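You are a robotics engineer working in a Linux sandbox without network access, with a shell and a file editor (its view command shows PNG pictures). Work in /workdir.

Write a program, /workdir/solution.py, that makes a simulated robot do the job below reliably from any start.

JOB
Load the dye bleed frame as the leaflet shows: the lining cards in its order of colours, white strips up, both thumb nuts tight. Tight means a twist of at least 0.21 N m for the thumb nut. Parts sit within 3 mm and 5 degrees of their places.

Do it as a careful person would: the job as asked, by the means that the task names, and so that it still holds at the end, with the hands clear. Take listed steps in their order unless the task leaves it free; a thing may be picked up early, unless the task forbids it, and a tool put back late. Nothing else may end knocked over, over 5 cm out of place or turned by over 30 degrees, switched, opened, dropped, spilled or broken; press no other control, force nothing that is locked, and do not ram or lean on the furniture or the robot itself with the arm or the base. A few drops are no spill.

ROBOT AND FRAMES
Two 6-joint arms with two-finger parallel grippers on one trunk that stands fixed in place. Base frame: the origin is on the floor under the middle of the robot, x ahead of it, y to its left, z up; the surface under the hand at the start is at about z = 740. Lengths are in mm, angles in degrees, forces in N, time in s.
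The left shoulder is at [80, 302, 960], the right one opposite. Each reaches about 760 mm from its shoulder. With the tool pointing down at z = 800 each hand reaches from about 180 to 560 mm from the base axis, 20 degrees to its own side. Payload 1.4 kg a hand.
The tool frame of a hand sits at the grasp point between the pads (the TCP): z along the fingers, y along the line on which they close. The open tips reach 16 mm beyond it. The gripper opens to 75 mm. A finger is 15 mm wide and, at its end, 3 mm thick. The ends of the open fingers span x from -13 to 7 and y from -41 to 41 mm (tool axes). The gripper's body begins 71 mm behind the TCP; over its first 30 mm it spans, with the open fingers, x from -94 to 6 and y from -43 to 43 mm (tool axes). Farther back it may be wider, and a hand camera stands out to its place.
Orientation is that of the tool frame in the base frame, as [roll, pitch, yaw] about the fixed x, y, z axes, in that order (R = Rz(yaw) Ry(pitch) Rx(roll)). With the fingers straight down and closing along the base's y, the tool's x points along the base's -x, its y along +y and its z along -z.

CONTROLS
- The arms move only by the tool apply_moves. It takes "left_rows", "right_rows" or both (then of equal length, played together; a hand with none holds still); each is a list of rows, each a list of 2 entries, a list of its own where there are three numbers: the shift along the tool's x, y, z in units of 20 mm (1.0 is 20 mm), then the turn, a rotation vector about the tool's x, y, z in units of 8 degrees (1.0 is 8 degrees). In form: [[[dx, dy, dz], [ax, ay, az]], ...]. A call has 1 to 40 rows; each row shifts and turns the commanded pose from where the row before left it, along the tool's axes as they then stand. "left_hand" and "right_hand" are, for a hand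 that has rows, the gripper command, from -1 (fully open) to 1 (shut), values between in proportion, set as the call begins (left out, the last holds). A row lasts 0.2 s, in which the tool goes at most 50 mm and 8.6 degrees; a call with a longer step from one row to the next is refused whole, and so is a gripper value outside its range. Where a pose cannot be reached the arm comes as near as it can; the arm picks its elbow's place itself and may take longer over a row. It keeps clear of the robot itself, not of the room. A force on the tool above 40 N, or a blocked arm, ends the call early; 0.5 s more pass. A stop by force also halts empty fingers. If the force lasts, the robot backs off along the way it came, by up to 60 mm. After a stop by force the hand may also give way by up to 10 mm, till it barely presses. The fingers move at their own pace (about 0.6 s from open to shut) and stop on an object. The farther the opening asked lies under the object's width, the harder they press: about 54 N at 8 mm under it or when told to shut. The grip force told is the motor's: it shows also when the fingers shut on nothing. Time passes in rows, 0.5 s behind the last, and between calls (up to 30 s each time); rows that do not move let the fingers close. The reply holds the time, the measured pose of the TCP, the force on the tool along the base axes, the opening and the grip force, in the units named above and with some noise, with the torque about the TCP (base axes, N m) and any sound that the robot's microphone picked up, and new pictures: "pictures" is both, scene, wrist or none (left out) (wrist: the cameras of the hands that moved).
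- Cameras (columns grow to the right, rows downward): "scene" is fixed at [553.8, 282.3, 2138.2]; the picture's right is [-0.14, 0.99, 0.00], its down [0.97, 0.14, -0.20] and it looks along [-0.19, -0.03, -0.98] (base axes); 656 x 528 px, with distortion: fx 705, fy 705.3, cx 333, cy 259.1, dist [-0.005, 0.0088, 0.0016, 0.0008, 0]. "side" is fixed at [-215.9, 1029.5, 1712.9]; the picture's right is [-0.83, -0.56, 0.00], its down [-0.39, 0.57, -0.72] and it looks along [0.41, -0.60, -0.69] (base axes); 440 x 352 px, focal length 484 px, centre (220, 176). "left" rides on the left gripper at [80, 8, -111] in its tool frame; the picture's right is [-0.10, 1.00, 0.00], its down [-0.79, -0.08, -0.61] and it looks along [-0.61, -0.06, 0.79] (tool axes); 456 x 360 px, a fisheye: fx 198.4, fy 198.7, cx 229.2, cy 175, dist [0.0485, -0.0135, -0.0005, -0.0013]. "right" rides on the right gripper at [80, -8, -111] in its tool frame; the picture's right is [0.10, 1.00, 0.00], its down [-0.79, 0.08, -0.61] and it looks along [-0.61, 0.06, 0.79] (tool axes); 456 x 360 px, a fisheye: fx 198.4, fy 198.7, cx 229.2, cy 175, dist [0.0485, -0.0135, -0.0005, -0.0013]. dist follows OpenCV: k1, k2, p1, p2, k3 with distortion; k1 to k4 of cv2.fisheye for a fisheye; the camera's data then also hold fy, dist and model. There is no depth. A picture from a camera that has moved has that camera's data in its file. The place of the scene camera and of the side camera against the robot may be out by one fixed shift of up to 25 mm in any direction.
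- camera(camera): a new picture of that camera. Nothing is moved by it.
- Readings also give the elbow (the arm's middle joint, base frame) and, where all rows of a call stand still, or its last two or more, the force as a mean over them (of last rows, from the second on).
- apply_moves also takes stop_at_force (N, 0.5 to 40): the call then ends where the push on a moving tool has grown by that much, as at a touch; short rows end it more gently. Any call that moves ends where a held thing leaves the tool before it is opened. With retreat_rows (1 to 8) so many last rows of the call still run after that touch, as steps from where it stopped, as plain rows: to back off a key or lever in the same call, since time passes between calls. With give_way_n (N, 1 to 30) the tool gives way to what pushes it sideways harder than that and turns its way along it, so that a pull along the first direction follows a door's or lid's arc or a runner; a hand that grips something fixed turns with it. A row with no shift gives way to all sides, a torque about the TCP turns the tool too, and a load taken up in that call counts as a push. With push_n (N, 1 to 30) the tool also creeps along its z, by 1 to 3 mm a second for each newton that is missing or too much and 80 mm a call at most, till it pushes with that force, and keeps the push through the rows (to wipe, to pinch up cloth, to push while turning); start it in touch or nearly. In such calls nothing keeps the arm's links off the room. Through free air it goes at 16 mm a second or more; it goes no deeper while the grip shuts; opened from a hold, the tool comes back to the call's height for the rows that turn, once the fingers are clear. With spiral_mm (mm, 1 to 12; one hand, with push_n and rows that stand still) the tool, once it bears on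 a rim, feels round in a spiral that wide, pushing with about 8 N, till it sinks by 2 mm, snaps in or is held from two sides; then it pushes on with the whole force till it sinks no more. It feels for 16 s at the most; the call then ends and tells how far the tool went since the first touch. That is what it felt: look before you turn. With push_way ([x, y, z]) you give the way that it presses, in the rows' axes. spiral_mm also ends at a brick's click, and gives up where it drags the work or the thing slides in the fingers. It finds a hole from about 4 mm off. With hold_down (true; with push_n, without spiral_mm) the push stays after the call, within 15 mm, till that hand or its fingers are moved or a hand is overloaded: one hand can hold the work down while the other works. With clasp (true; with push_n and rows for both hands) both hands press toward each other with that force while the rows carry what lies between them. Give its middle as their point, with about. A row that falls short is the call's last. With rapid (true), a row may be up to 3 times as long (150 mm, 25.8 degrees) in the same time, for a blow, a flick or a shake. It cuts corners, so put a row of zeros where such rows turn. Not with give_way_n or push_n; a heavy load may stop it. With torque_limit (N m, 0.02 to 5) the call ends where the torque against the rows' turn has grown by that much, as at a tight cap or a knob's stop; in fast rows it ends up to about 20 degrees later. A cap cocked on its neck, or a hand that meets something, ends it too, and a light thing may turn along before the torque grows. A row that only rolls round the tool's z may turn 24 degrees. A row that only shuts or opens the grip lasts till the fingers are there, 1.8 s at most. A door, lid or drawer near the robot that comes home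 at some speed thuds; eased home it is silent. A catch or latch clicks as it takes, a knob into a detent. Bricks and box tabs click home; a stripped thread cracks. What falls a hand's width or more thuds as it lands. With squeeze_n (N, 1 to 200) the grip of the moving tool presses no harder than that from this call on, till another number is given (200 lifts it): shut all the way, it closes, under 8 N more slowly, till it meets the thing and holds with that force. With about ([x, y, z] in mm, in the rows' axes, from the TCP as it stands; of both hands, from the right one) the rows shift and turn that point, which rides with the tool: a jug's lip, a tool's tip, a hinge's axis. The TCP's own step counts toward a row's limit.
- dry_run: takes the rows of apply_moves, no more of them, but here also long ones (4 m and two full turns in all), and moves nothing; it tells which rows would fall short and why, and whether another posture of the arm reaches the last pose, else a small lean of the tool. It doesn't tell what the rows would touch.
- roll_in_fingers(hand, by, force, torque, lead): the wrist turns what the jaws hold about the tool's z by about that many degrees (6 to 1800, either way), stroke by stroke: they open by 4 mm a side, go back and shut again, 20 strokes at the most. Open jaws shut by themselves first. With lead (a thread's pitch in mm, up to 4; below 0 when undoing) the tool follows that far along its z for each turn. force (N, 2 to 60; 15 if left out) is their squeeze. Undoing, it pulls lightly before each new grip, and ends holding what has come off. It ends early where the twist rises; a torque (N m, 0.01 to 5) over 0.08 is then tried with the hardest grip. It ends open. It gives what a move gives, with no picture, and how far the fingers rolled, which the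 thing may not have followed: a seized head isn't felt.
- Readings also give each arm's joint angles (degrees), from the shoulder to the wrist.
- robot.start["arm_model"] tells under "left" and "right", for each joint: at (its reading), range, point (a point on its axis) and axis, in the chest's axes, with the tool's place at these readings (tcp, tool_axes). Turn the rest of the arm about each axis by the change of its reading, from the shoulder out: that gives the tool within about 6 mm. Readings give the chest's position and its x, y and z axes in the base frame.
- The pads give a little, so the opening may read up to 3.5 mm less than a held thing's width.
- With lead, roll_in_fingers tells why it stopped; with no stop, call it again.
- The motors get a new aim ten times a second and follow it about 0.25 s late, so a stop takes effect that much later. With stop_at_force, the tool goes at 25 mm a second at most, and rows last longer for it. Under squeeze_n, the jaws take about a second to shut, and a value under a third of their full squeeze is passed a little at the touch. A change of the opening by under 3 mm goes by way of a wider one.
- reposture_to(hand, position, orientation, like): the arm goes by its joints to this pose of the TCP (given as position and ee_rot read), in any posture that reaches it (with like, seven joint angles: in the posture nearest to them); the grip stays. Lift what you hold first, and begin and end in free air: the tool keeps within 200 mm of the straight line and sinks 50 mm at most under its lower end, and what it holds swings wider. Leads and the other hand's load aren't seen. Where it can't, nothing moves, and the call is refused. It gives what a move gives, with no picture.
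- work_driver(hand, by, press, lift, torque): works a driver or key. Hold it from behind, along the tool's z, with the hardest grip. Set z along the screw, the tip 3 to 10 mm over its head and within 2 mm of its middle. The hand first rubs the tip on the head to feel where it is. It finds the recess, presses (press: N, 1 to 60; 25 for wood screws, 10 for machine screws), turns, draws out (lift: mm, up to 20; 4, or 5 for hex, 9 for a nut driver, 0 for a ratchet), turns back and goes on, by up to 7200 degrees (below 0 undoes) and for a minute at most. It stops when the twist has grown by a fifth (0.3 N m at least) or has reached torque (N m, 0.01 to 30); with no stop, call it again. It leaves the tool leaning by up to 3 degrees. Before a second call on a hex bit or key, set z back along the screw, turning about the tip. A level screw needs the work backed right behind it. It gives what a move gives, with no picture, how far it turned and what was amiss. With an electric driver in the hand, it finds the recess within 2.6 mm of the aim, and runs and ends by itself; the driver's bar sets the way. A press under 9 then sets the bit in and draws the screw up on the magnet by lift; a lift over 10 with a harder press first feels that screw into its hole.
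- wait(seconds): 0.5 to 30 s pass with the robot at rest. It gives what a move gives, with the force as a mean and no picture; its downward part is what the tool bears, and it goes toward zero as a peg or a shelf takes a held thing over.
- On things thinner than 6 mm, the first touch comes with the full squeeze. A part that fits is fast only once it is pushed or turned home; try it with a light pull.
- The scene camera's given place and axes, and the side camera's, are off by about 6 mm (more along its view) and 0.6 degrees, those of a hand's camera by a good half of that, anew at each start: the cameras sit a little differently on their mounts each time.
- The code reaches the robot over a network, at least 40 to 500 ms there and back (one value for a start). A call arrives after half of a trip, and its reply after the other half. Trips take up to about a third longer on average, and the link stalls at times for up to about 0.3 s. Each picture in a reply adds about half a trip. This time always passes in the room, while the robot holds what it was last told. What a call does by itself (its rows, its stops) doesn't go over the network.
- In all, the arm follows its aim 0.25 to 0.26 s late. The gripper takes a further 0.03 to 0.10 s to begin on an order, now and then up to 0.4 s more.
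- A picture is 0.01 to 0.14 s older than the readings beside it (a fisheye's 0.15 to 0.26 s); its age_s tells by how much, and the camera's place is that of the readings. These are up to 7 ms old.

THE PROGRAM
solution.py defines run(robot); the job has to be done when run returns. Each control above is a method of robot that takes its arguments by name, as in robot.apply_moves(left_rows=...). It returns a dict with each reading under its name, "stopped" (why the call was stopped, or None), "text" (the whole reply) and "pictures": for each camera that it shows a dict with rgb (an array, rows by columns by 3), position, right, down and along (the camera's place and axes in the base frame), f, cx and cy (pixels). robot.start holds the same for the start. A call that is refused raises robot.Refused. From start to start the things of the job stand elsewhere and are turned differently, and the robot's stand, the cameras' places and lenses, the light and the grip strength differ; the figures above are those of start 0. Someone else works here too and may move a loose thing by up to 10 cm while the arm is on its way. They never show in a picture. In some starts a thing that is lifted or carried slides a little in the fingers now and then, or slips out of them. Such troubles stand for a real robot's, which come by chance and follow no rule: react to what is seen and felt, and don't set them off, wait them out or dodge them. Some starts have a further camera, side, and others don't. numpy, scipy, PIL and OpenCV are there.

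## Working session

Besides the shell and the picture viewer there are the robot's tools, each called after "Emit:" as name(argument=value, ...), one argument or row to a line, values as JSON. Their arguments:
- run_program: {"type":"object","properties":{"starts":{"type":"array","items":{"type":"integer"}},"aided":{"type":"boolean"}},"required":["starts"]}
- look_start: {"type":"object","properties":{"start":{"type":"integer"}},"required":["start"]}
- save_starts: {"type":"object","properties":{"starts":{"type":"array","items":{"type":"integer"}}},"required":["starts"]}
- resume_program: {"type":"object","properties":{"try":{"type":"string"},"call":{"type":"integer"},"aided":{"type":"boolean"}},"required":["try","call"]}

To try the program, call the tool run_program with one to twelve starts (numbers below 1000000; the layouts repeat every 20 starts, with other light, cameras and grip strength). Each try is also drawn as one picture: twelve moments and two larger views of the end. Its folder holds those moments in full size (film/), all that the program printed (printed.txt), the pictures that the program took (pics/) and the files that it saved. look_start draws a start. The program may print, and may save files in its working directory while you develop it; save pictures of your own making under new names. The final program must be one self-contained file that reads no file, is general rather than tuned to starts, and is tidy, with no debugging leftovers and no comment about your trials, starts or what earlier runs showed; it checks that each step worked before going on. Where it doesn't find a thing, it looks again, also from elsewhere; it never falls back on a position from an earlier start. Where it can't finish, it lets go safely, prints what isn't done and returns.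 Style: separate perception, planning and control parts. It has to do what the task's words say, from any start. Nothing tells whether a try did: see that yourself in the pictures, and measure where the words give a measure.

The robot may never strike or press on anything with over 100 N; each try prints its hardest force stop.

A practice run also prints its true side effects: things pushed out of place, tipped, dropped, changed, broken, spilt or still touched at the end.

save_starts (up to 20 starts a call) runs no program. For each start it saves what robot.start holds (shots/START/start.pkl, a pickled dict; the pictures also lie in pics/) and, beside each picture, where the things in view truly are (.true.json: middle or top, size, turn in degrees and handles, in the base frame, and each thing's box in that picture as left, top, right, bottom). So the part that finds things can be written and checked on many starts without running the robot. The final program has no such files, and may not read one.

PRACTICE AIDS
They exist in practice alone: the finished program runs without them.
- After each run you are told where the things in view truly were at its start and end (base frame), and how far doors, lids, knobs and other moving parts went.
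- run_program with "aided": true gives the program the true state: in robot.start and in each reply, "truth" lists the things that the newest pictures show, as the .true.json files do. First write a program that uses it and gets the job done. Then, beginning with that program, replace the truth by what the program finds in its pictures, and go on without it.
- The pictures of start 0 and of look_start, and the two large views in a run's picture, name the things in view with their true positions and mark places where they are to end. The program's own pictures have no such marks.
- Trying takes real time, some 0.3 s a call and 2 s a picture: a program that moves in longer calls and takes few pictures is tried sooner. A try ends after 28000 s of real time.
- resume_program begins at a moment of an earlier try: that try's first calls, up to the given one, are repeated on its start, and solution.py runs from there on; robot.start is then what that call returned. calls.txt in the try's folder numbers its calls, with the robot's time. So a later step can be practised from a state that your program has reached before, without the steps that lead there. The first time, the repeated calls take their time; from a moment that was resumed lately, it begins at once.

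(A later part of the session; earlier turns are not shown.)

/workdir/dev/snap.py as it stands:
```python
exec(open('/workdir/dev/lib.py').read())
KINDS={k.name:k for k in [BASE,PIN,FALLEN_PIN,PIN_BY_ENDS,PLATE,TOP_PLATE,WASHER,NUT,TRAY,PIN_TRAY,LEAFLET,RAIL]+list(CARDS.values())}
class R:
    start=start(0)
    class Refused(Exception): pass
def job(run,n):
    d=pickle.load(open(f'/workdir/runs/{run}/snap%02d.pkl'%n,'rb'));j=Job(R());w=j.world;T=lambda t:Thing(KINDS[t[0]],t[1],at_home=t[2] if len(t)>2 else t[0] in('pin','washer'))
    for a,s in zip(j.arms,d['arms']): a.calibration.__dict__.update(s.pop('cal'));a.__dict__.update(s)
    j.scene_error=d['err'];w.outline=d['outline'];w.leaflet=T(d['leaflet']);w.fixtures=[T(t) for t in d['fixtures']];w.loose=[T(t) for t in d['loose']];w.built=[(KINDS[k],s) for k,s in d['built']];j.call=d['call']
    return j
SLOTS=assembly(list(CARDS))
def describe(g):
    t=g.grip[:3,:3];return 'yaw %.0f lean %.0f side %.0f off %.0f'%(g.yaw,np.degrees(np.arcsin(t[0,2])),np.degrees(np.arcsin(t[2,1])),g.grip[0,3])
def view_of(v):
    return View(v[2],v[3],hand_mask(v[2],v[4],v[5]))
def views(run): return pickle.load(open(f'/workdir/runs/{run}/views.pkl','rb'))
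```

```bash
cd /workdir; cat src/50_planning.py src/35_kit.py
```

```text
# ======================================================================================
# Planning: grips, placements, viewpoints and routes that are within reach and clear of things.
# Options are compared by their cost; an option that cannot be done costs infinitely much.
# ======================================================================================

LEAST_MARGIN, LEAST_GAP, ROUTE_GAP = 1.5, 1.0, 15.0
FINGERTIP, MOST_LEAN = 15.7, 50.0
LEAN_COSTS = {lean: (abs(lean - 14) / 22) ** 3 for lean in range(-10, 41, 5)}
PARKED = np.array([-85.0, -5.0, 100.0, 75.0, 90.0, 0.0])
SURROUNDINGS = [([Block(1500, 4000, BENCH - 30, BENCH, x=950), Block(256, 874, 783, 848, x=51)]
                 + [Rod(45, 848, 1020, SHOULDER[0], sign * SHOULDER[1]) for sign in (1, -1)], np.eye(4))]


class Handling:
    """How a kind of part is gripped: the fingertips' height over its underside, the most that it may
    be tilted sideways while it is put in, the squeeze, how much wider than it the fingers open, and
    the choice of leans and of places along it."""

    def __init__(self, tips, most_tilt=0.0, squeeze=200.0, spare=15.0, leans=None, offsets=(0.0,)):
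        self.tips, self.most_tilt, self.squeeze, self.spare = tips, most_tilt, squeeze, spare
        self.leans, self.offsets = leans or LEAN_COSTS, offsets


HANDLING = {PIN: Handling(39.0), PLATE: Handling(-1.5, 10.0), TOP_PLATE: Handling(0.0, 8.0), WASHER: Handling(-2.5),
            NUT: Handling(6.5), RAIL: Handling(2.0),
            PIN_BY_ENDS: Handling(-0.5, leans={-20: 1.5, -10: 1, 0: 0.5, 15: 0.5, 30: 1}, offsets=span(4.5, 1.5)),
            FALLEN_PIN: Handling(-0.5, spare=9.0, leans={-30: 1.5, -15: 1, 0: 0.3, 15: 0, 30: 0.6, 43: 2},
                                 offsets=(-22.0, -18.0, -9.0, 0.0, 9.0, 22.0)),
            **{card: Handling(-3.0, 10.0, squeeze=8.0) for card in CARDS.values()}}


class Gate:
    """A height at which a part's underside passes into something, and its corners that must pass."""

    def __init__(self, height, along=0.0, across=0.0):
        self.height, self.across = height, across
        self.corners = np.array([(x, y, 0.0) for x in (along, -along) for y in (across, -across)])


class Slot:
    """A part's seat on the base, and the gates on its way there."""

    def __init__(self, kind, place, height, gates):
        self.kind, self.seat, self.gates = kind, shift(*place, height), gates


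def assembly(colours):
    """The slots in the order in which the leaflet fills them."""
    slots, height = [Slot(PIN, hole, HOLE_FLOOR, [Gate(DECK)]) for hole in HOLES], DECK
    between_studs, between_pins = Gate(STUD_TOP, STUDS[0][0]), Gate(PIN_TOP, HOLES[0][0], PLATE.width / 2)
    for kind in [layer for colour in colours for layer in (PLATE, CARDS[colour])] + [PLATE]:
        slots.append(Slot(kind, (0, 0), height, [between_studs, between_pins]))
        height += kind.face
    slots.append(Slot(TOP_PLATE, (0, 0), height, [between_studs]))
    for kind, beneath in ((WASHER, TOP_PLATE), (NUT, WASHER)):
        height += beneath.face
        slots += [Slot(kind, stud, height, [Gate(STUD_TOP)]) for stud in STUDS]
    return slots


@functools.lru_cache
def hand_spheres(opening):
    """The hand as rows (x, y, z, radius) in the tool frame."""
    levels = [-71.0, -49.0, -30.0, -15.6, -7.0, 12.8, FINGERTIP]
    back, front, thick = [-94, -68.6, -42.7, -29.4, -21.5, -5.3, -4.6], [9, 9, 8.7, 8.5, 8.2, 7.5, 5.8], [25, 20, 12, 6.3, 5.4, 3, 3]
    finger = []
    for z in np.r_[FINGERTIP:-40:-3.5, -45:-71:-6]:
        xs, ys = (np.linspace(start, end, int((end - start) / (4 if z > -40 else 8)) + 2) for start, end in (
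            (np.interp(z, levels, back), np.interp(z, levels, front)), (0.0, np.interp(z, levels, thick))))
        finger += [(x, opening / 2 + y, z, 0) for x in xs for y in ys if x in xs[[0, -1]] or y in ys[[0, -1]]]
    body = [(x, y, -85, 14) for x in range(-84, 0, 16) for y in span(32, 16)]
    wrist = [(WRIST_IN_TOOL[0], 0, z, 38) for z in range(-120, -260, -25)]
    camera = [(x, 0, -122, 14) for x in range(0, 70, 14)] + [(86, 0, -116, 22)]
    return np.vstack([finger, np.multiply(finger, [1, -1, 1, 1]), body, wrist, camera])


def part_spheres(kind):
    body = kind.solids[0]
    if kind.is_round:
        return np.array([(0, 0, z, body.radius) for z in np.linspace(min(body.radius, kind.face / 2), kind.face, 8)])
    return (grid(*body.high[:2], 7.0).reshape(-1, 3) + body.top / 2 * UP)[:, [0, 1, 2, 2]]


def moved_spheres(pose, spheres):
    return np.c_[apply(pose, spheres[:, :3]), spheres[:, 3]]


def fingertips(opening):
    return np.array([(x, sign * (opening / 2 + 1.5), FINGERTIP) for x in (5.8, -4.6) for sign in (1, -1)])


def opening_for(kind):
    return min(FULL_OPENING, kind.width + HANDLING[kind].spare)


class Obstacles:
    """The solids of some shapes and of the robot's surroundings, in the base frame."""

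    def __init__(self, shapes):
        solids = [(solid, pose) for group, pose in SURROUNDINGS + shapes for solid in group if solid.planes is not None]
        corners = [apply(pose, solid.corners()) for solid, pose in solids]
        self.low, self.high = np.array([c.min(axis=0) for c in corners]), np.array([c.max(axis=0) for c in corners])
        self.planes = [(solid.planes * [1, 1, 1, -1]) @ inv(pose) for solid, pose in solids]

    def gap(self, spheres, pose, above=-np.inf, enough=25.0):
        """The least distance from the spheres to the solids that reach above some height."""
        points, radii = apply(pose, spheres[:, :3]).T.copy(), spheres[:, 3]
        low, high = (points - radii).min(axis=1) - enough, (points + radii).max(axis=1) + enough
        near = np.all((self.low < high) & (self.high > low), axis=1) & (self.high[:, 2] > above)
        return min([enough] + [((self.planes[index][:, :3] @ points + self.planes[index][:, 3:]).max(axis=0) - radii).min()
                               for index in np.flatnonzero(near)])


def strain(arm, poses):
    """The cost of working near the ends of the arm's reach."""
    margin = min(joint_margin(arm.calibration.joints(pose)) for pose in poses)
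    return 4 / margin if margin > LEAST_MARGIN else np.inf


def tightness(obstacles, tool, openings, doubt=0.0):
    """The cost of bringing the hand near to things, other than those beneath its fingertips."""
    level = apply(tool, fingertips(openings[0]))[:, 2].min() + 0.6
    gap = min(obstacles.gap(hand_spheres(opening), tool, level) for opening in openings) - doubt
    return 5 / gap if gap > LEAST_GAP else np.inf


def cheapest(options, further, patience=np.inf):
    """The best of (cost, option) pairs; `further` gives an option's remaining cost and its plan."""
    best = np.inf, None
    for cost, option in sorted(options, key=lambda pair: pair[0]):
        if cost >= best[0] or patience <= 0:
            break
        more, plan = further(*option)
        patience -= more < np.inf
        if cost + more < best[0]:
            best = cost + more, plan
    return best


def yaws_for(kind):
    return np.arange(0.0, 360.0, kind.period or 15.0)


def grip_on(kind, lean, offset=0.0, side=0.0):
    """The tool's pose in the frame of a part that it grips."""
    attitude = pointing(0, lean, side)
    tips = apply(attitude, fingertips(kind.width))[:, 2]
    middle = apply(attitude, [1 + 0.07 * lean, 0, FINGERTIP - 3])
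    return shift(offset - middle[0], -middle[1], HANDLING[kind].tips - max(tips[::2].min(), tips[1::2].min())) @ attitude


class Grasp:
    """A way to pick a thing up: the turn of its frame, and the tool's pose in the turned frame."""

    def __init__(self, yaw, grip):
        self.yaw, self.grip = yaw, grip

    def tool(self, thing, world):
        """The tool's pose, and by how much it had to be raised to keep the fingertips off the floor."""
        tool = thing.pose @ turn(z=self.yaw) @ self.grip
        tips, floor = self.footing(tool, thing, world)
        rise = max(0.0, np.max(BENCH + floor - tips[:, 2] - np.repeat([0.0, 2.5], 4)))
        return shift(z=rise) @ tool, rise

    @staticmethod
    def footing(tool, thing, world):
        """The fingertips, shut and open, and the height of the floor beneath them."""
        tips = apply(tool, np.vstack([fingertips(thing.kind.width), fingertips(opening_for(thing.kind))]))
        return tips, floor_under(tips, world.shapes_near(thing), height_of(thing.pose) + 2)


@functools.lru_cache
def grips_for(kind, plain):
    """Rows (cost, grip, the part's pose in the tool frame if the grip had no sideways tilt)."""
    leans, offsets, sides = HANDLING[kind].leans, HANDLING[kind].offsets, [0.0]
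    if kind in LAYERS and not plain:
        offsets, sides = span(8, 8), span(12, 2)
    return [(leans[lean] + abs(offset) / 30 + abs(side) / 8 + (side / 7) ** 2,
             grip_on(kind, lean, offset, side), inv(grip_on(kind, lean, offset)))
            for lean, offset, side in itertools.product(leans, offsets, sides)]


def remembered(cost):
    """A function of a pose that is worked out once for each pose."""
    known = functools.lru_cache(None)(lambda numbers: cost(np.reshape(numbers, (4, 4))))
    return lambda pose: known(tuple(pose.ravel()))


def plan_grasp(arm, thing, world, onward=lambda held: 0.0, plain=False, obstacles=None):
    """The best grasp, given the `onward` cost of a part's pose in the tool frame: (cost, grasp)."""
    kind, obstacles = thing.kind, obstacles or Obstacles(world.shapes(but=thing))

    def further(grasp):
        tool = thing.pose @ turn(z=grasp.yaw) @ grasp.grip
        cost = strain(arm, [tool, shift(z=22) @ tool])
        if cost < np.inf:
            tool, rise = grasp.tool(thing, world)
            overlap = kind.face - HANDLING[kind].tips - rise
            cost += 3 / overlap if overlap > 2.2 else np.inf
            cost += 3 * (rise > 0 and np.ptp(grasp.footing(tool, thing, world)[1]) > 1)
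            cost += tightness(obstacles, tool, [kind.width, opening_for(kind)])
        return cost, grasp

    return cheapest([(cost + onward(held), (Grasp(yaw, grip),)) for cost, grip, held in grips_for(kind, plain)
                     for yaw in yaws_for(kind)], further)


class Placement:
    """A way to put a held part in: its attitude on the seat, and the height of its release."""

    def __init__(self, attitude, drop):
        self.attitude, self.drop = attitude, drop


def plan_placement(arm, kind, held, seat, rise, obstacles, most=0.0):
    """The best placement of a part that comes down from `rise` mm above, tilted by so much at most."""
    options = []
    lowest = np.vstack([apply(inv(held), fingertips(kind.width))] + [solid.corners() for solid in kind.solids])
    for yaw, side in itertools.product(yaws_for(kind), span(most, 2)):
        attitude = turn(z=yaw) @ turn(x=side)
        tool, drop = seat @ attitude @ inv(held), 0.5 - apply(attitude, lowest)[:, 2].min()
        cost = abs(side) / (most + 1) * 3 + strain(arm, [shift(z=drop) @ tool, shift(z=rise + drop) @ tool])
        options.append((cost, (attitude, tool, drop)))

    def further(attitude, tool, least):
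        return cheapest([(0.15 * extra, (least + extra,)) for extra in (0, 2, 4, 6, 8, 11)], lambda drop: (
            tightness(obstacles, shift(z=drop) @ tool, [kind.width + 8]), Placement(attitude, drop)))

    return cheapest(options, further)


def plan_filling(arm, slot, held, world, obstacles):
    seat = world.base.pose @ slot.seat
    return plan_placement(arm, slot.kind, held, seat, slot.gates[0].height + 6 - height_of(seat),
                          obstacles, HANDLING[slot.kind].most_tilt)


def filling_cost(arm, slot, kind, world):
    """The cost of filling a slot with a kind of part, as a function of its pose in the tool frame."""
    obstacles = Obstacles(world.shapes())

    def cost(held):
        if kind is FALLEN_PIN:
            if abs(inv(held)[0, 3]) < 15 or tilt_of(stood_up(held)) < 180 - MOST_LEAN:
                return np.inf
            held = stood_up(held)
        return plan_filling(arm, slot, held, world, obstacles)[0]

    return remembered(cost)


def distance_from(arm, pose):
    return norm(pose[:2, 3] - mirrored(arm.side, shift(*SHOULDER))[:2, 3])


def resting_places(kind, world, carrier, taker, onward, count=25):
    """Free places on the bench or on rails from which `taker` can go on with a part: (cost, (seat,))."""
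    obstacles, body = Obstacles(world.shapes()), part_spheres(kind)
    spots = [(shift(*point), np.arange(0.0, 180.0, 180.0 if kind.is_round else 22.5), 1.0)
             for point in (BENCH_MIDDLE + grid(*BENCH_EXTENT, 20.0)).reshape(-1, 3)
             if depth_within(world.outline, point) > kind.solids[0].reach + 12]
    spots += [(tray.pose @ shift(along, row, RAIL_TOP), [0.0], 0.0) for tray in world.trays for row in TRAY_ROWS
              for along in span(92 - kind.solids[0].reach, 20) if tray.kind is TRAY and kind in LAYERS]
    options, places = [], []
    for spot_pose, yaws, cost in spots:
        far = np.array([distance_from(arm, spot_pose) for arm in (carrier, taker)])
        if far.max() < 630 and obstacles.gap(body[:1] * 0 + [0, 0, 2, kind.width / 2], spot_pose, spot_pose[2, 3] + 1) > 8:
            options += [(cost + np.sum(((far - 360) / 170) ** 4), spot_pose @ turn(z=yaw)) for yaw in yaws]
    for cost, seat in sorted(options, key=lambda option: option[0]):
        room = obstacles.gap(body, seat, seat[2, 3] + 1)
        if room > 8 and len(places) < count:
            cost += 12 / room + plan_grasp(taker, Thing(kind, seat), world, onward, True, obstacles)[0]
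            places += [(cost, (seat,))] * bool(cost < np.inf)
    return places


def plan_rest(arm, kind, held, places, obstacles):
    """Where and how to put a held part down: (cost, (seat, placement))."""
    def further(seat):
        cost, placement = plan_placement(arm, kind, held, seat, 15, obstacles)
        return cost, (seat, placement)

    return cheapest(places, further, patience=6)


class Relay:
    """A way to take a part to one of some places, gripped as a `kind` whose frame is `turned`."""

    def __init__(self, carrier, thing, world, places, kind, turned):
        self.carrier, self.kind, self.pose = carrier, kind, thing.pose @ turned
        self.places = [(cost, (seat @ turned,)) for cost, (seat,) in places]
        obstacles = Obstacles(world.shapes(but=thing))
        self.onward = remembered(lambda held: plan_rest(carrier, kind, held, self.places, obstacles)[0] / 2)
        self.cost = plan_grasp(carrier, Thing(kind, self.pose), world, self.onward, obstacles=obstacles)[0]


def plan_relay(carriers, taker, thing, world, onward):
    """The best way to take a part to where `taker` can pick it up well, or None."""
    ways = [(thing.kind, np.eye(4))] + [(PIN_BY_ENDS, turn(z=90))] * (thing.kind is FALLEN_PIN)
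    relays = []
    for carrier in carriers:
        places = resting_places(thing.kind, world, carrier, taker, onward)
        relays += [Relay(carrier, thing, world, places, *way) for way in ways]
    best = min(relays, key=lambda relay: relay.cost)
    return best if best.cost < np.inf else None


def ways_nearer(arm, thing):
    """Shifts that bring a thing nearer to an arm, the best first."""
    inward = np.r_[unit(mirrored(arm.side, shift(*SHOULDER))[:2, 3] - thing.pose[:2, 3]), 0]
    return [apply(turn(z=angle), length * inward) for length in (70, 50) for angle in (0, 15, -15, 30, -30, 45, -45)]


def plan_slide(arm, tray, ways, world):
    """How to slide a tray by the first of some shifts that has room: (rail, grasp, shift), or None."""
    riders = [tray] + world.lying_on(tray)
    others = Obstacles([shape for shape in world.shapes() if not any(shape[1] is rider.pose for rider in riders)])
    rim = np.insert(tray.kind.solids[0].outline(1000 * UP)[::4, :3], 3, 0, axis=1)
    free = [way for way in ways
            if all(others.gap(rim, shift(*share * way) @ tray.pose, BENCH + 1) > 5 for share in (0.35, 0.7, 1.0))]
    obstacles = Obstacles(world.shapes(but=tray))

    def further(rail):
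        cost, grasp = plan_grasp(arm, rail, world, plain=True, obstacles=obstacles)
        if grasp:
            cost += strain(arm, [shift(*free[0]) @ grasp.tool(rail, world)[0]])
        return cost, (rail, grasp, free[0])

    rails = [(np.hypot(along, across / 3) / 40, (Thing(RAIL, tray.pose @ shift(along, across, TRAY_FLOOR)),))
             for along in span(75, 25) for across in RAILS]
    return cheapest(rails, further)[1] if free else None


def viewpoint(arm, target, yaw, lean, distance, obstacles):
    """Joint angles for a look at a point, tipped outward as far as reach requires; or None."""
    outward = target[:2] - mirrored(arm.side, shift(*SHOULDER))[:2, 3]
    facing = shift(*target) @ turn(z=np.degrees(np.arctan2(outward[1], outward[0])))
    for tip in range(0, 55, 5):
        tool = facing @ turn(y=-tip) @ pointing(yaw, lean) @ shift(-10, 0, -distance)
        joints = arm.calibration.joints(tool)
        if joint_margin(joints) > 2 * LEAST_MARGIN and obstacles.gap(hand_spheres(FULL_OPENING), tool) > 20:
            return joints
    return None


def raised(arm, joints, rise):
    """Joint angles that lift the tool: straight up if it reaches there, else by the shoulder."""
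    tool = arm.calibration.tool(joints)
    upright = arm.calibration.joints(shift(z=rise) @ tool)
    if joint_margin(upright) > min(LEAST_MARGIN, joint_margin(joints)) - 1e-3:
        return upright
    return joints + np.eye(6)[1] * rise / joint_effects(arm.side, joints, tool[:3, 3])[2, 1]


def plan_route(arm, goal, spheres, obstacles):
    """Joint angles, one for each row, that lead to the goal at the lowest level that is clear."""
    ends = [arm.joints, goal]
    tools = [arm.calibration.tool(joints) for joints in ends]
    heights = [np.min(apply(tool, spheres[:, :3])[:, 2] - spheres[:, 3]) - BENCH for tool in tools]
    gaps = np.array([obstacles.gap(spheres, tool) for tool in tools])
    best_slack, best = -np.inf, None
    for level in (0, 40, 65, 90, 115, 145, 190, 250):
        first, last = (raised(arm, joints, max(0.0, level - height)) for joints, height in zip(ends, heights))
        path, slack = [], np.inf
        for start, end in ((ends[0], first), (first, last), (last, goal)):
            length = norm((arm.calibration.tool(end) - arm.calibration.tool(start))[:3, 3])
            path += list(np.linspace(start, end, int(np.ceil(max(length / 28, np.abs(end - start).max() / 5.5) - 0.01)) + 1)[1:])
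        for joints in path[:-1]:
            tool = arm.calibration.tool(joints)
            wanted = np.min(gaps - 1.5 + 0.15 * norm([(tool - end)[:3, 3] for end in tools], axis=1))
            slack = min(slack, obstacles.gap(spheres, tool) - min(ROUTE_GAP, wanted))
            if slack < best_slack:
                break
        if slack > best_slack:
            best_slack, best = slack, path or [goal]
        if slack >= 0:
            break
    return best


def plan_stroke(arm, nut, world):
    """The best stroke about a nut with a given pose: (cost, (grip, first turn, last turn))."""
    obstacles, strokes = Obstacles([world.leaflet.shape]), []
    for cost, grip, _ in grips_for(NUT, True):
        tools = [nut @ turn(z=yaw) @ grip for yaw in range(0, 360, 5)]
        costs = 2 * [strain(arm, [tool, shift(z=25) @ tool]) + tightness(obstacles, tool, [opening_for(NUT)], 5)
                     for tool in tools]
        strokes += [(cost + 60 / length + max(costs[last:last + length + 1]), (grip, 5.0 * (last + length), 5.0 * last))
                    for length in range(8, 41, 4) for last in range(len(tools))]
    return min(strokes, key=lambda stroke: stroke[0])


# ======================================================================================
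# The kit. A part's frame lies in the middle of its underside, x along its length.
# Bevelled parts are modelled as small as they look.
# ======================================================================================


class Kind:
    """A kind of thing: its solids, the height of its upper face, its width, and the turn after
    which it looks the same (0 for round things)."""

    def __init__(self, name, solids, face, width, period=180):
        self.name, self.solids, self.face, self.width, self.period = name, solids, face, width, period
        self.is_round = period == 0


HOLES = [(27.0, 35.0), (27.0, -35.0), (-27.0, 35.0), (-27.0, -35.0)]
STUDS = [(43.0, 0.0), (-43.0, 0.0)]
DECK, HOLE_FLOOR, PIN_TOP, STUD_TOP, TRAY_FLOOR, RAIL_TOP = 18.0, 4.0, 64.0, 86.0, 4.0, 12.0

MOUTHS = [Mark(5.4, DECK, *hole) for hole in HOLES]
SHANKS = [Rod(4, DECK, STUD_TOP, *stud) for stud in STUDS]
BASE = Kind("base", [Block(129.6, 95.7, 0, DECK, tint="filled")] + MOUTHS + SHANKS
            + [Block(14, 70, 0, DECK - 1, end, traced=None, tint="plain") for end in (-52, 52)], DECK, 96)
PIN = Kind("pin", [Rod(5, 0, 60, traced=("sides", "top", "bottom"), tint="steel", chamfer=1.5)], 60, 10, 0)
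FALLEN_PIN = Kind("fallen pin", [Roller(5, 60, 1.5, tint="steel")]
                  + [Patch(3.5, 0, end, tint="not steel") for end in (-38, 38)], 5, 10)
PIN_BY_ENDS = Kind("fallen pin (by its ends)", [Roller(5, 60, 1.5, crosswise=True)], 5, 60)
ROLLERS = [FALLEN_PIN, PIN_BY_ENDS]
PLATE = Kind("plate", [Block(75, 57, 0, 6, traced="all", tint="pale", bevel=1.5)], 6, 58)
CARDS = {colour: Kind(colour + " card", [Block(74.7, 56.7, 0, 3, traced="silhouette", tint=colour),
                                         Block(18.1, 53.7, 3, 3, tone=1, tint="plain")], 3, 57)
         for colour in ("red", "green", "yellow", "purple")}
TOP_PLATE = Kind("top plate", [Block(116, 56, 0, 8, traced="all", tone=-1, tint="dark")]
                 + [Mark(4.7, 8, *stud, tone=0) for stud in STUDS], 8, 56)
WASHER = Kind("washer", [Rod(12, 0, 3, traced=("top", "bottom"), tint="yellow"), Mark(4.5, 3, tone=0)], 3, 24, 0)
NUT = Kind("thumb nut", [Rod(14, 5, 16, traced=("sides", "top", "bottom"), tone=-1, tint="dark"),
                         Rod(9, 0, 5, traced=(), tone=-1), Mark(6.9, 16, tone=1, tint="bright"), Mark(4.3, 16)],
           16, 28, 0)
LAYERS = [*CARDS.values(), TOP_PLATE, PLATE]

TRAY_ROWS = (-100.0, 0.0, 100.0)
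RAILS = [row + side for row in TRAY_ROWS for side in (-16.0, 16.0)]
RAIL = Kind("rail", [Block(20, 5.6, 0, RAIL_TOP - TRAY_FLOOR)], RAIL_TOP - TRAY_FLOOR, 5.6)
TRAY = Kind("tray", [Block(210, 270, 0, TRAY_FLOOR, tint="filled")]
            + [Block(189, 5.6, TRAY_FLOOR, RAIL_TOP, 0, rail) for rail in RAILS], TRAY_FLOOR, 210)
HOMES = {PIN: [shift(x, 21.5, TRAY_FLOOR) for x in (-66.0, -22.0, 22.0, 66.0)],
         WASHER: [shift(x, -25.0, RAIL_TOP) for x in (-30.0, 30.0)]}
PIN_TRAY = Kind("pin tray", [Block(228, 83, 0, TRAY_FLOOR, tint="filled"), Block(168, 26, TRAY_FLOOR, 18, 0, 21.5)]
                + [Block(14, 26, TRAY_FLOOR, RAIL_TOP, *home[:2, 3], traced=None, tint="yellow")
                   for home in HOMES[WASHER]], TRAY_FLOOR, 83, 360)
LEAFLET_HEIGHT, LEAFLET_SLOPE, LEAFLET_ROW = 303.0, 60.0, 88.0
LEAFLET = Kind("leaflet", [Block(LEAFLET_HEIGHT, 425, -20, 0)], 0, 425, 360)

FIXTURES = {TRAY: 2, PIN_TRAY: 1, BASE: 1}
PARTS = {**dict.fromkeys(LAYERS, 1), PLATE: 5, NUT: 2, WASHER: 2}
KIT = {**FIXTURES, **PARTS, PIN: 4, FALLEN_PIN: 4}


def is_same_part(kind, other):
    return kind is other or {kind, other} <= {PIN, *ROLLERS}


def stood_up(held):
    """The pose of a fallen pin in the tool frame as that of a pin whose top is the gripped end."""
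    return held @ turn(z=180 * (inv(held)[0, 3] < 0)) @ FALLEN_PIN.solids[0].laid
```

```bash
cd /workdir; sed -n 268,298p src/47_world.py; awk '$2=="#75",$2=="#82"' runs/026_start2005/out.txt | cut -c1-220; echo; awk '$2=="#243",$2=="#255"' runs/026_start2007/out.txt | cut -c1-220 | head -40; echo;  awk '$2=="#302",$2=="#306"' runs/026_start2016/out.txt | cut -c1-220 | head -40; cat dev/v.py dev/h1.py
```

```text
        fixture, sag = min(self.fixtures, key=gap), 0.0
        seen = gap(fixture) < 45 and self.locate(view, fixture, 10)
        if seen:
            pose, sag = levelled(seen.pose, 0.0) @ inv(fixture.pose) @ pin.pose, height_of(seen.pose)
            self.move(fixture, levelled(seen.pose, 0.0))
            pin.pose, doubt = pose, doubt if doubt > 10 else 3
            view = View(view.picture, shift(z=-sag) @ view.pose, view.blind)
        axis = apply(pin.pose @ pin.kind.solids[0].axis, np.outer(span(27, 3), [1, 0, 0]))
        if not seen or np.mean(view.shows(view.project(axis)) & ~view.hidden(axis, self.shapes_near(pin), 1.5)) > 0.6:
            pin.pose = self.rested(pin, self.require(view, pin, doubt).pose)
        return sag

    def require(self, view, thing, doubt):
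        found = self.locate(view, thing, doubt)
        if not found:
            self.miss(thing)
            raise Trouble(f"the {thing.kind.name} is not where it was")
        return found

    def locate_base(self, view, doubt, hidden_by=()):
        """The base's pose as a hand sees it just now."""
        found = self.locate(view, self.base, doubt, hidden_by)
        if not found:
            raise Trouble("the base is not where it was")
        self.base.pose = levelled(found.pose, 0.0)
        return found.pose

    def sight(self, view, thing, rough):
        """The fit of a big thing in all six freedoms; `rough` while the arm's errors are unknown."""
        kind, others = thing.kind, self.shapes_near(thing)
 167.8 #75 pick left fallen pin [271.69 601.83 740.  ]
 171.5 #77     level tray [-0.84  6.8  -1.66  1.59 -0.87 -0.57] sup 0.89 ev 216 z -1.7 v035
 171.5 #77     level fallen pin [-4.95  2.13  0.    0.    0.   -1.5 ] sup 1.01 ev 0 z 0.0 v036
 177.0 #80     level tray [ 6.62  7.66  1.44 -0.43 -0.8   0.58] sup 0.62 ev 90 z 1.4 v037
 177.0 #80     level fallen pin [ 0.24  2.99  0.    0.    0.   -4.5 ] sup 0.63 ev 0 z 0.0 v038
 179.4 #82     level tray [-6.78 14.59  2.67  0.36  0.5  -3.9 ] sup 0.64 ev 86 z 2.7 v039

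 466.1 #243     level base [-3.51 -1.04 -0.25 -0.12 -0.1  -0.48] sup 0.89 ev 120 z -0.2 v098
 466.1 #243     seated pin [ 1.11  0.87 -2.    0.22  0.17  0.  ] sup 0.27 ev -8 z 1.8 v099
 466.1 #243   NOT FILLED
 466.1 #243 RETRIEVE
 466.1 #243   suspects [('pin', array([456., 279., 744.]), -86, 0), ('pin', array([459., 235., 744.]), -86, 0), ('pin', array([462., 191., 744.]), -86, 0), ('pin', array([465., 147., 744.]), -86, 0)]
 472.2 #245     level pin [-3.37 -0.08 -0.   -0.01  0.01 -0.  ] sup 0.27 ev -4 z 4.0 v100
 474.3 #247     level pin [-2.14 -3.99  0.   -0.04 -0.09  0.  ] sup 0.21 ev -6 z 4.0 v101
 476.6 #249     level pin [-1.48 -3.14 -0.    0.    0.02  0.  ] sup 0.39 ev -1 z 4.0 v102
 478.8 #251     level pin [-1.55 -5.18 -0.    0.02  0.03 -0.  ] sup 0.31 ev -4 z 4.0 v103
 482.0 #253   seek fallen pin [array([312.09, -32.46])] v104
 482.0 #253 pick left fallen pin [312.09 -32.46 740.  ]
 487.4 #255     level tray [-2.93  6.06 -0.16  0.73 -0.19 -0.33] sup 0.89 ev 161 z -0.2 v105

 546.5 #302     level base [-4.1  -0.27 -0.27  0.2   0.12 -0.48] sup 0.98 ev 175 z -0.3 v126
 546.5 #302     seated pin [ 1.15  0.85 -1.91 -0.06 -0.03 -0.  ] sup 0.22 ev -6 z 1.7 v127
 546.5 #302   NOT FILLED
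 546.5 #302 RETRIEVE
 546.5 #302   suspects [('fallen pin', array([342., 158., 743.]), 76, 6), ('pin', array([353., 153., 744.]), 0, 0), ('pin', array([359., 181., 744.]), 0, 0), ('pin', array([388., 246., 744.]), -74, 0), ('pin', array([401
 552.5 #304     level fallen pin [-1.  2.  0.  0.  0.  0.] sup 0.98 ev 0 z 2.6 v128
 552.5 #304 pick left fallen pin [339.57 157.73 742.45]
 555.2 #306     level pin tray [-0.29 -2.25  2.63  0.91 -0.28 -0.72] sup 0.83 ev 143 z 2.6 v129
import cv2,glob,numpy as np,sys,os
# v.py RUN x0,y0,x1,y1 scale cols n n n
run=sys.argv[1];box=eval(sys.argv[2]);s=float(sys.argv[3]);cols=int(sys.argv[4]);ims=[]
for n in sys.argv[5:]:
    f=sorted(glob.glob(f'/workdir/runs/{run}/v{int(n):03d}*'))[0];im=cv2.imread(f)
    if box: im=im[box[1]:box[3],box[0]:box[2]]
    im=cv2.resize(im,None,fx=s,fy=s,interpolation=cv2.INTER_AREA);cv2.putText(im,os.path.basename(f)[1:-4],(4,14),0,.45,(0,255,255),1);ims.append(im)
H=max(i.shape[0] for i in ims);W=max(i.shape[1] for i in ims)
ims=[cv2.copyMakeBorder(i,0,H-i.shape[0],0,W-i.shape[1],0) for i in ims]
while len(ims)%cols: ims.append(ims[0]*0)
if os.path.exists('/workdir/tmp/a.png'): os.remove('/workdir/tmp/a.png')
cv2.imwrite('/workdir/tmp/a.png',np.vstack([np.hstack(ims[i:i+cols]) for i in range(0,len(ims),cols)]))
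exec(open('/workdir/dev/snap.py').read())
run,nums=sys.argv[1],[int(x) for x in sys.argv[2:]]
V,F=views(run);ims=[]
for n,tag,vi,kn,p0,p1,oth in F:
    if n in nums:
        v=view_of(V[vi]);k=KINDS[kn]
        raw=cv2.resize(v.rgb[:,:,::-1],None,fx=4,fy=4,interpolation=cv2.INTER_CUBIC)
        a=draw(v,[(k.solids,p1)],4,box=(640,420));c=draw(v,[],4)
        o=visible_outline(v,k.solids,p1);px=v.project(apply(p1,o[:,:3]));cc=((px.min(0)+px.max(0))/2*4).astype(int)
        ims.append(np.hstack([cv2.getRectSubPix(raw,(640,420),(float(cc[0]),float(cc[1]))),a]))
cv2.imwrite('/workdir/tmp/a.png',np.vstack(ims))
```

```bash
cd /workdir; python3 dev/v.py 026_start2005 None 0.7 2 35 36 37 39; cp tmp/a.png tmp/b.png; python3 dev/v.py 026_start2007 None 0.7 2 98 104 105 97; cp tmp/a.png tmp/c.png;  python3 dev/v.py 026_start2016 None 0.7 2 128 129
```

```text
(no output)
```

View /workdir/tmp/b.png

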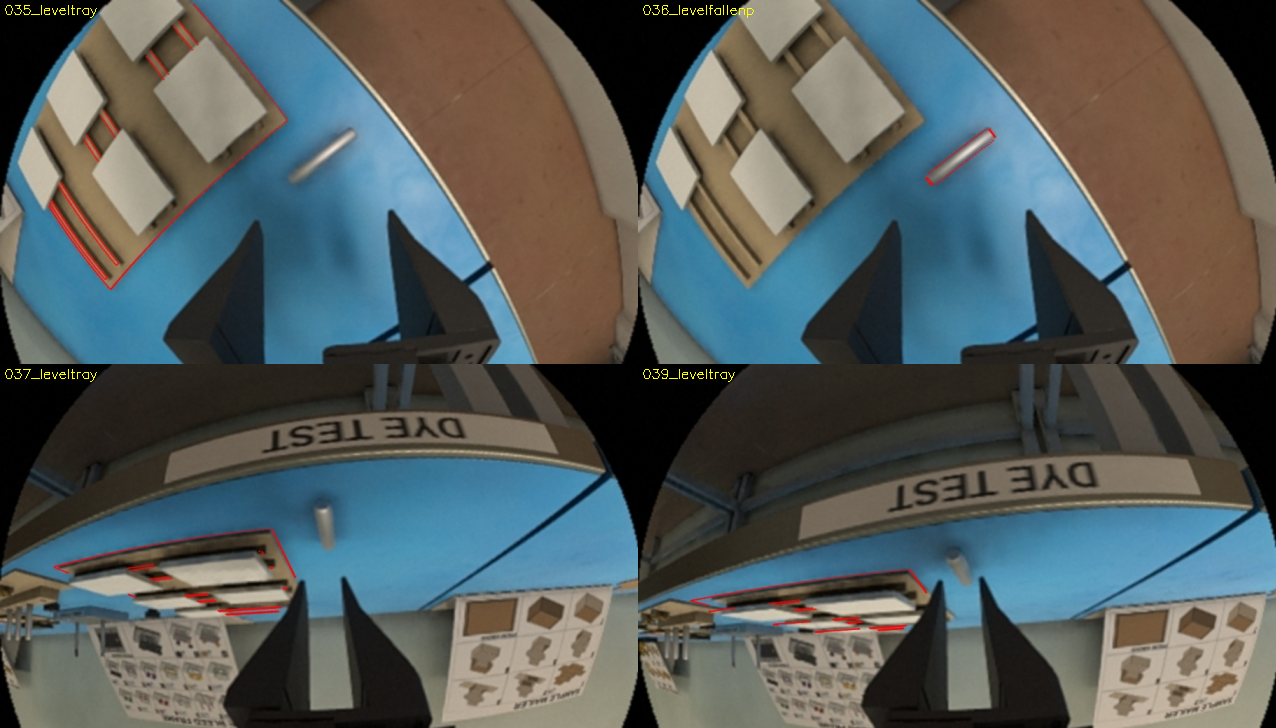

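View /workdir/tmp/c.png

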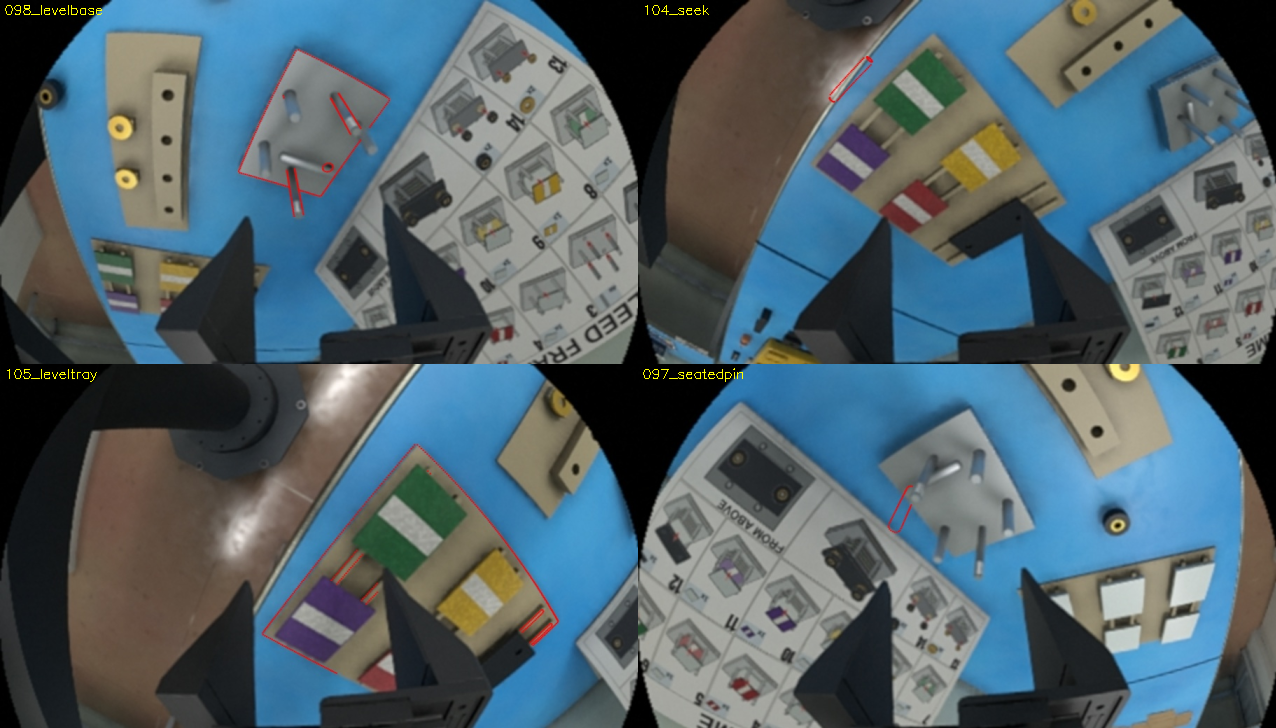

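View /workdir/tmp/a.png

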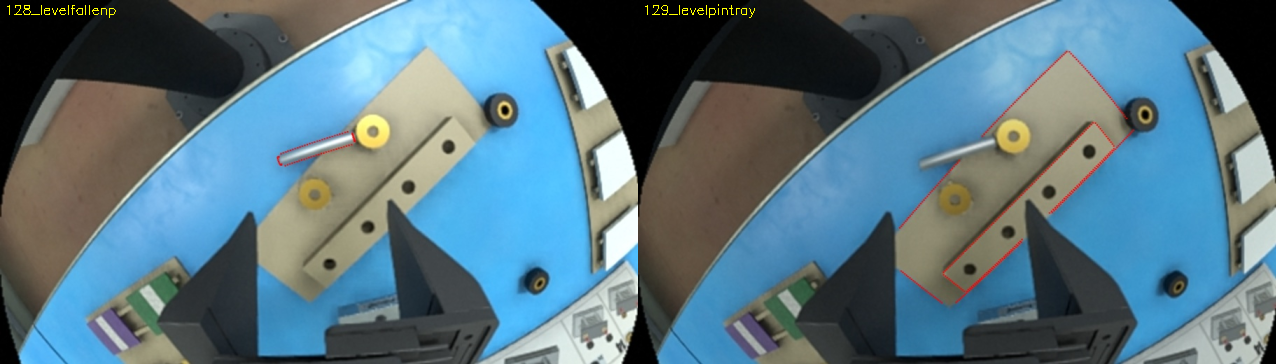

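```bash
cd /workdir; grep -A6 " #304 " runs/026_start2016/out.txt | cut -c1-200 | head -12; grep -A6 " #253 " runs/026_start2007/out.txt | cut -c1-200 | head -12; for s in 2002 2014; do echo "### $s"; grep -B14 "TROUBLE the f\|TROUBLE the left" runs/026_start$s/out.txt | cut -c1-200 | grep -v settle | head -70; done; cat dev/snap.py dev/k12.py
```

```text
 552.5 #304     level fallen pin [-1.  2.  0.  0.  0.  0.] sup 0.98 ev 0 z 2.6 v128
 552.5 #304 pick left fallen pin [339.57 157.73 742.45]
 555.2 #306     level pin tray [-0.29 -2.25  2.63  0.91 -0.28 -0.72] sup 0.83 ev 143 z 2.6 v129
 555.2 #306     level fallen pin [ 0.08 -3.    0.   -0.    0.    1.5 ] sup 0.98 ev 0 z 2.5 v130
 555.2 #306 !!! TROUBLE the fallen pin cannot be gripped
 562.0 #308 survey [('tray', 476, -122, 0), ('tray', 494, 496, 0), ('pin t', 386, 176, 0), ('base', 541, 145, 0), ('washe', 353, 198, 12), ('washe', 370, 140, 12), ('red c', 472, -179, 12), ('green', 
 562.0 #308    true pins [([516.0, 178.0, 774.0], -82.0, 180), ([501.0, 125.0, 774.0], 66.0, 180), ([343.0, 156.0, 748.0], -19.0, 84)] est []
 562.0 #309 === FILL 3 pin
 482.0 #253   seek fallen pin [array([312.09, -32.46])] v104
 482.0 #253 pick left fallen pin [312.09 -32.46 740.  ]
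 487.4 #255     level tray [-2.93  6.06 -0.16  0.73 -0.19 -0.33] sup 0.89 ev 161 z -0.2 v105
 487.4 #255     level fallen pin [-6. -2.  0.  0.  0. -0.] sup 0.63 ev 0 z 0.0 v106
 487.4 #255     level fallen pin [ 4.58 -3.33  0.    0.    0.    9.  ] sup 0.21 ev 0 z 0.0 v107
 487.4 #255 !!! TROUBLE the fallen pin cannot be gripped
 495.6 #257 survey [('tray', 471, -56, 0), ('tray', 509, 565, 0), ('pin t', 438, 211, 0), ('base', 589, 270, 0), ('washe', 411, 239, 12), ('washe', 415, 179, 12), ('red c', 465, -114, 12), ('green', 3
 495.6 #257    true pins [([570.0, 299.0, 774.0], 121.0, 180), ([609.0, 238.0, 763.0], -97.0, 90)] est []
### 2002
 181.2 #83 === FILL 1 pin
 181.2 #83 pick left pin [339.18 246.5  744.  ]
 185.8 #86     level pin tray [ 0.25  0.87  1.48  0.06 -0.14 -1.67] sup 0.85 ev 112 z 1.5 v037
 185.8 #86     level pin [ 0.09  0.94  0.24  0.02 -0.02  0.  ] sup 0.98 ev 21 z 4.2 v038
 188.4 #88     level pin tray [-0.34 -0.05  1.19  0.29 -0.1   0.01] sup 0.85 ev 101 z 1.2 v039
 188.4 #88     level pin [-0.87  0.26 -0.27 -0.18  0.16  0.  ] sup 0.96 ev 20 z 3.7 v040
 197.6 #94   shut 8.7 tips [41.42 41.33 42.33 42.23] [-0.8  0.8  1.2]
 200.7 #96     held pin [ 0.4  -0.1   0.07 -0.18  0.11 -0.  ] sup 1.00 ev 15 z 39.0 v041
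 208.9 #98     level base [-1.67 -3.37 -1.61 -0.31  0.41 -0.43] sup 1.00 ev 212 z -1.6 v042
 208.9 #98     held pin [ 0.02  0.13  0.03  0.33  0.01 -0.  ] sup 0.91 ev 12 z 51.4 v043
 208.9 #98       at [ 1.2  1.6 53. ] T-est [-0.1 -0.3 -2. ] tilt 1/1
 208.9 #98  enter 18.0 tilt 0 drop 0.5 lean 5
 211.6 #99   TEXT stopped in row 7 (left hand): the held thing left the tool; the commanded pose is now the measured one
 211.6 #99 !!! TROUBLE the left arm was stopped: stopped in row 7 (left hand): the held thing left the tool; the commanded pose is now the measured one
--
 328.4 #148     level pin tray [-0.42 -1.16  4.1   1.17  0.95 -0.12] sup 0.91 ev 94 z 4.1 v070
 328.4 #148     level fallen pin [-0.03  1.    0.    0.    0.    1.5 ] sup 1.06 ev 0 z 0.0 v071
 335.7 #152   shut 8.5 tips [0.29 0.21 2.87 2.79] [-1.   0.6  1. ]
 338.4 #154     held fallen pin [ 0.46  0.03  0.32 -0.    0.48  0.18] sup 0.94 ev 11 z 25.5 v072
 338.4 #154 PUT down left 25
 342.4 #156     held fallen pin [ 0.05 -0.14 -0.1   0.01 -0.16  0.1 ] sup 0.69 ev 3 z 17.0 v073
 346.6 #159   let go at [-245.56  -65.46    2.37    0.03    0.04  -82.54] [-1.3  2.1  4.4]
 349.5 #161 pick left fallen pin [330.8   59.27 740.  ]
 353.6 #163     level tray [-0.51  4.36  2.73  1.01  0.96 -0.93] sup 0.66 ev 71 z 2.7 v074
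 353.6 #163     level fallen pin [ 1.  0.  0.  0.  0. -0.] sup 1.07 ev 0 z 0.0 v075
 359.8 #165     level tray [ 8.9  -1.89  3.63  0.18  0.39  0.05] sup 0.71 ev 159 z 3.6 v076
 359.8 #165     level fallen pin [ 0.21 -1.99  0.    0.    0.    6.  ] sup 0.55 ev 0 z 0.0 v077
 359.8 #165 !!! TROUBLE the fallen pin is not where it was
### 2014
 153.7 #68     held fallen pin [ 1.    0.06  1.15 -0.01  3.84 -0.01] sup 0.70 ev 4 z 38.5 v034
 153.7 #68 PUT down left 25
 158.2 #70     held fallen pin [ 0.1   0.11 -0.12 -0.01 -0.29 -0.19] sup 0.80 ev 5 z 16.0 v035
 161.9 #73   let go at [108.98  31.52   1.37  -0.59  -0.42 -78.83] [-1.4 -0.6  3.2]
 164.6 #75 pick left fallen pin [411.7  419.16 740.  ]
 168.3 #77     level tray [-1.6   2.23  0.58  0.3  -0.41 -2.23] sup 0.96 ev 202 z 0.6 v036
 168.3 #77     level fallen pin [ 6.04 -0.68  0.    0.    0.    3.  ] sup 1.06 ev 0 z 0.0 v037
 173.9 #79     level tray [-1.84  2.93  0.51  0.11  0.24  0.07] sup 0.78 ev 141 z 0.5 v038
 173.9 #79     level fallen pin [-0.1  -0.99  0.    0.    0.   -6.  ] sup 0.75 ev 0 z 0.0 v039
 176.5 #81     level tray [-5.46  8.67  1.16  0.02  0.41 -2.38] sup 0.66 ev 78 z 1.2 v040
 176.5 #81     level fallen pin [ 0.  -0.   0.   0.   0.   1.5] sup 0.56 ev 0 z 0.0 v041
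 183.2 #85   shut 0.0 tips [-1.84 -1.84  5.18  5.18] [-0.7 -0.2  3.2]
 183.2 #85 !!! TROUBLE the fingers missed the fallen pin
--
 207.2 #94   NOT FILLED
 213.2 #96     level base [-3.49  0.51 -1.07  0.21  0.33 -0.55] sup 0.98 ev 179 z -1.1 v047
 213.2 #96     seated pin [ 0.85  0.01 -1.15  0.06 -0.82 -0.  ] sup 0.37 ev -2 z 1.7 v048
 213.2 #96   NOT FILLED
 213.2 #96 RETRIEVE
 213.2 #96   suspects [('fallen pin', array([410., 420., 740.]), 24, 0), ('pin', array([414., 414., 740.]), 0, 0), ('pin', array([370., 394., 740.]), 0, 0), ('pin', array([351., 318., 744.]), -87, 0)]
 219.1 #98     level fallen pin [-1.    0.03  0.    0.    0.   -1.5 ] sup 1.07 ev 0 z 0.0 v049
 219.1 #98 pick left fallen pin [409.08 419.62 740.  ]
 221.2 #100     level tray [-1.78 -7.59  1.25  0.23 -0.16 -0.07] sup 0.96 ev 172 z 1.2 v050
 221.2 #100     level fallen pin [-5.  4.  0.  0.  0. -0.] sup 1.05 ev 0 z 0.0 v051
 228.3 #103     level tray [-2.67 -1.64 -0.52  0.43 -0.37  0.42] sup 0.81 ev 164 z -0.5 v052
 228.3 #103     level fallen pin [ 0.24  2.99  0.    0.    0.   -4.5 ] sup 0.79 ev 0 z 0.0 v053
 230.8 #105     level tray [-4.   11.06  0.33  0.24 -0.08 -0.27] sup 0.70 ev 158 z 0.3 v054
 230.8 #105     level fallen pin [ 0. -1.  0.  0.  0.  0.] sup 0.53 ev 0 z 0.0 v055
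 230.8 #105 !!! TROUBLE the fallen pin is not where it was
--
 499.3 #258     level base [ 1.14  0.37 -1.36  0.16 -0.16  0.11] sup 0.98 ev 185 z -1.4 v128
 499.3 #258     seated pin [-1.08  1.27  0.45 -0.12  0.03  0.  ] sup 0.94 ev 26 z 3.1 v129
 505.2 #260     level base [-3.08  0.53 -0.98  0.05  0.24 -0.54] sup 0.94 ev 137 z -1.0 v130
 505.2 #260     seated pin [ 0.9  -0.29  0.61 -0.75 -0.7  -0.  ] sup 0.94 ev 21 z 3.8 v131
 505.2 #260 === FILL 3 pin
 505.2 #260 pick left fallen pin [409.08 419.62 740.  ]
 509.4 #262     level tray [-1.47  2.99  0.93  0.36 -0.21 -2.58] sup 0.95 ev 173 z 0.9 v132
 509.4 #262     level fallen pin [ 8.15 -2.58  0.    0.    0.    3.  ] sup 1.05 ev 0 z 0.0 v133
 516.6 #265     level tray [-4.34 -3.13 -0.64  0.47 -0.3   0.13] sup 0.80 ev 163 z -0.6 v134
 516.6 #265     level fallen pin [ 0.24  2.99  0.    0.    0.   -4.5 ] sup 0.72 ev 0 z 0.0 v135
 519.3 #267     level tray [-6.51 10.43  1.24  0.5   0.3   0.56] sup 0.83 ev 130 z 1.2 v136
 519.3 #267     level fallen pin [-0.31  2.98  0.    0.    0.    6.  ] sup 0.58 ev 0 z 0.0 v137
 525.9 #271   shut 0.0 tips [-1.56 -1.56  5.48  5.47] [-0.1  0.1  1.5]
 525.9 #271 !!! TROUBLE the fingers missed the fallen pin
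exec(open('/workdir/dev/lib.py').read())
KINDS={k.name:k for k in [BASE,PIN,FALLEN_PIN,PIN_BY_ENDS,PLATE,TOP_PLATE,WASHER,NUT,TRAY,PIN_TRAY,LEAFLET,RAIL]+list(CARDS.values())}
class R:
    start=start(0)
    class Refused(Exception): pass
def job(run,n):
    d=pickle.load(open(f'/workdir/runs/{run}/snap%02d.pkl'%n,'rb'));j=Job(R());w=j.world;T=lambda t:Thing(KINDS[t[0]],t[1],at_home=t[2] if len(t)>2 else t[0] in('pin','washer'))
    for a,s in zip(j.arms,d['arms']): a.calibration.__dict__.update(s.pop('cal'));a.__dict__.update(s)
    j.scene_error=d['err'];w.outline=d['outline'];w.leaflet=T(d['leaflet']);w.fixtures=[T(t) for t in d['fixtures']];w.loose=[T(t) for t in d['loose']];w.built=[(KINDS[k],s) for k,s in d['built']];j.call=d['call']
    return j
SLOTS=assembly(list(CARDS))
def describe(g):
    t=g.grip[:3,:3];return 'yaw %.0f lean %.0f side %.0f off %.0f'%(g.yaw,np.degrees(np.arcsin(t[0,2])),np.degrees(np.arcsin(t[2,1])),g.grip[0,3])
def view_of(v):
    return View(v[2],v[3],hand_mask(v[2],v[4],v[5]))
def views(run): return pickle.load(open(f'/workdir/runs/{run}/views.pkl','rb'))
# planning for pins lying about
exec(open('/workdir/dev/snap.py').read())
rng=np.random.default_rng(int(sys.argv[1]))
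runs=sorted(glob.glob('/workdir/runs/025_start*'))
for n in range(int(sys.argv[2])):
    d=runs[rng.integers(12)];j=job(d.split('/')[-1],0);w=j.world;b=j.builder
    pins=[t for t in w.loose if t.kind is PIN];k=rng.integers(4);pins.sort(key=lambda t:distance_from(b,t.pose))
    for t in pins[:k+1]: w.loose.remove(t)
    w.built=[(PIN,s.seat) for s in SLOTS[:k]];slot=SLOTS[k];tray=[t for t in w.fixtures if t.kind is PIN_TRAY][0]
    O=Obstacles(w.shapes());axis=np.array([(x,0,5,4.8) for x in span(25,5)])
    while True:
        mode=rng.integers(4)
        if mode<2:
            f=[w.base,tray][mode];h=f.kind.solids[0].high;
            if rng.random()<.6: P=f.pose@shift(rng.uniform(-1,1)*h[0],rng.choice([-1,1])*(h[1]+5+rng.exponential(2)))@turn(z=rng.normal(0,2))
            else: P=f.pose@shift(rng.choice([-1,1])*(h[0]+5+rng.exponential(2)),rng.uniform(-1,1)*h[1])@turn(z=90+rng.normal(0,2))
            if norm((P-(w.base.pose+tray.pose)/2)[:2,3])>110: continue
        else:
            a=rng.random();P=lying(*(a*pins[k].pose[:2,3]+(1-a)*w.base.pose[:2,3]+rng.normal(0,25,2)),rng.uniform(0,180))
        t=Thing(FALLEN_PIN,P);t.pose=w.rested(t,P)
        if O.gap(axis,t.pose)>-1.5 and tilt_of(t.pose)<30: break
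    w.loose.append(t);t0=time.time();on=filling_cost(b,slot,FALLEN_PIN,w)
    bear=min(c+on(h) for c,_,h in grips_for(FALLEN_PIN,True))+3.2
    c=plan_grasp(b,t,w,on)[0];r=plan_relay([b],b,t,w,on)
    g=r and plan_grasp(b,Thing(r.kind,r.pose),w,r.onward,obstacles=Obstacles(w.shapes(but=t)))[1]
    print(d[-4:],k,['base','tray','free','free'][mode],t.pose[:3,3].round(),'tilt %.0f'%tilt_of(t.pose),'direct %.1f/%.1f'%(c,bear),'relay',r and ('%.1f'%r.cost,r.kind.name[-5:],describe(g),len(r.places)),'%.0fs'%(time.time()-t0),flush=True)
```

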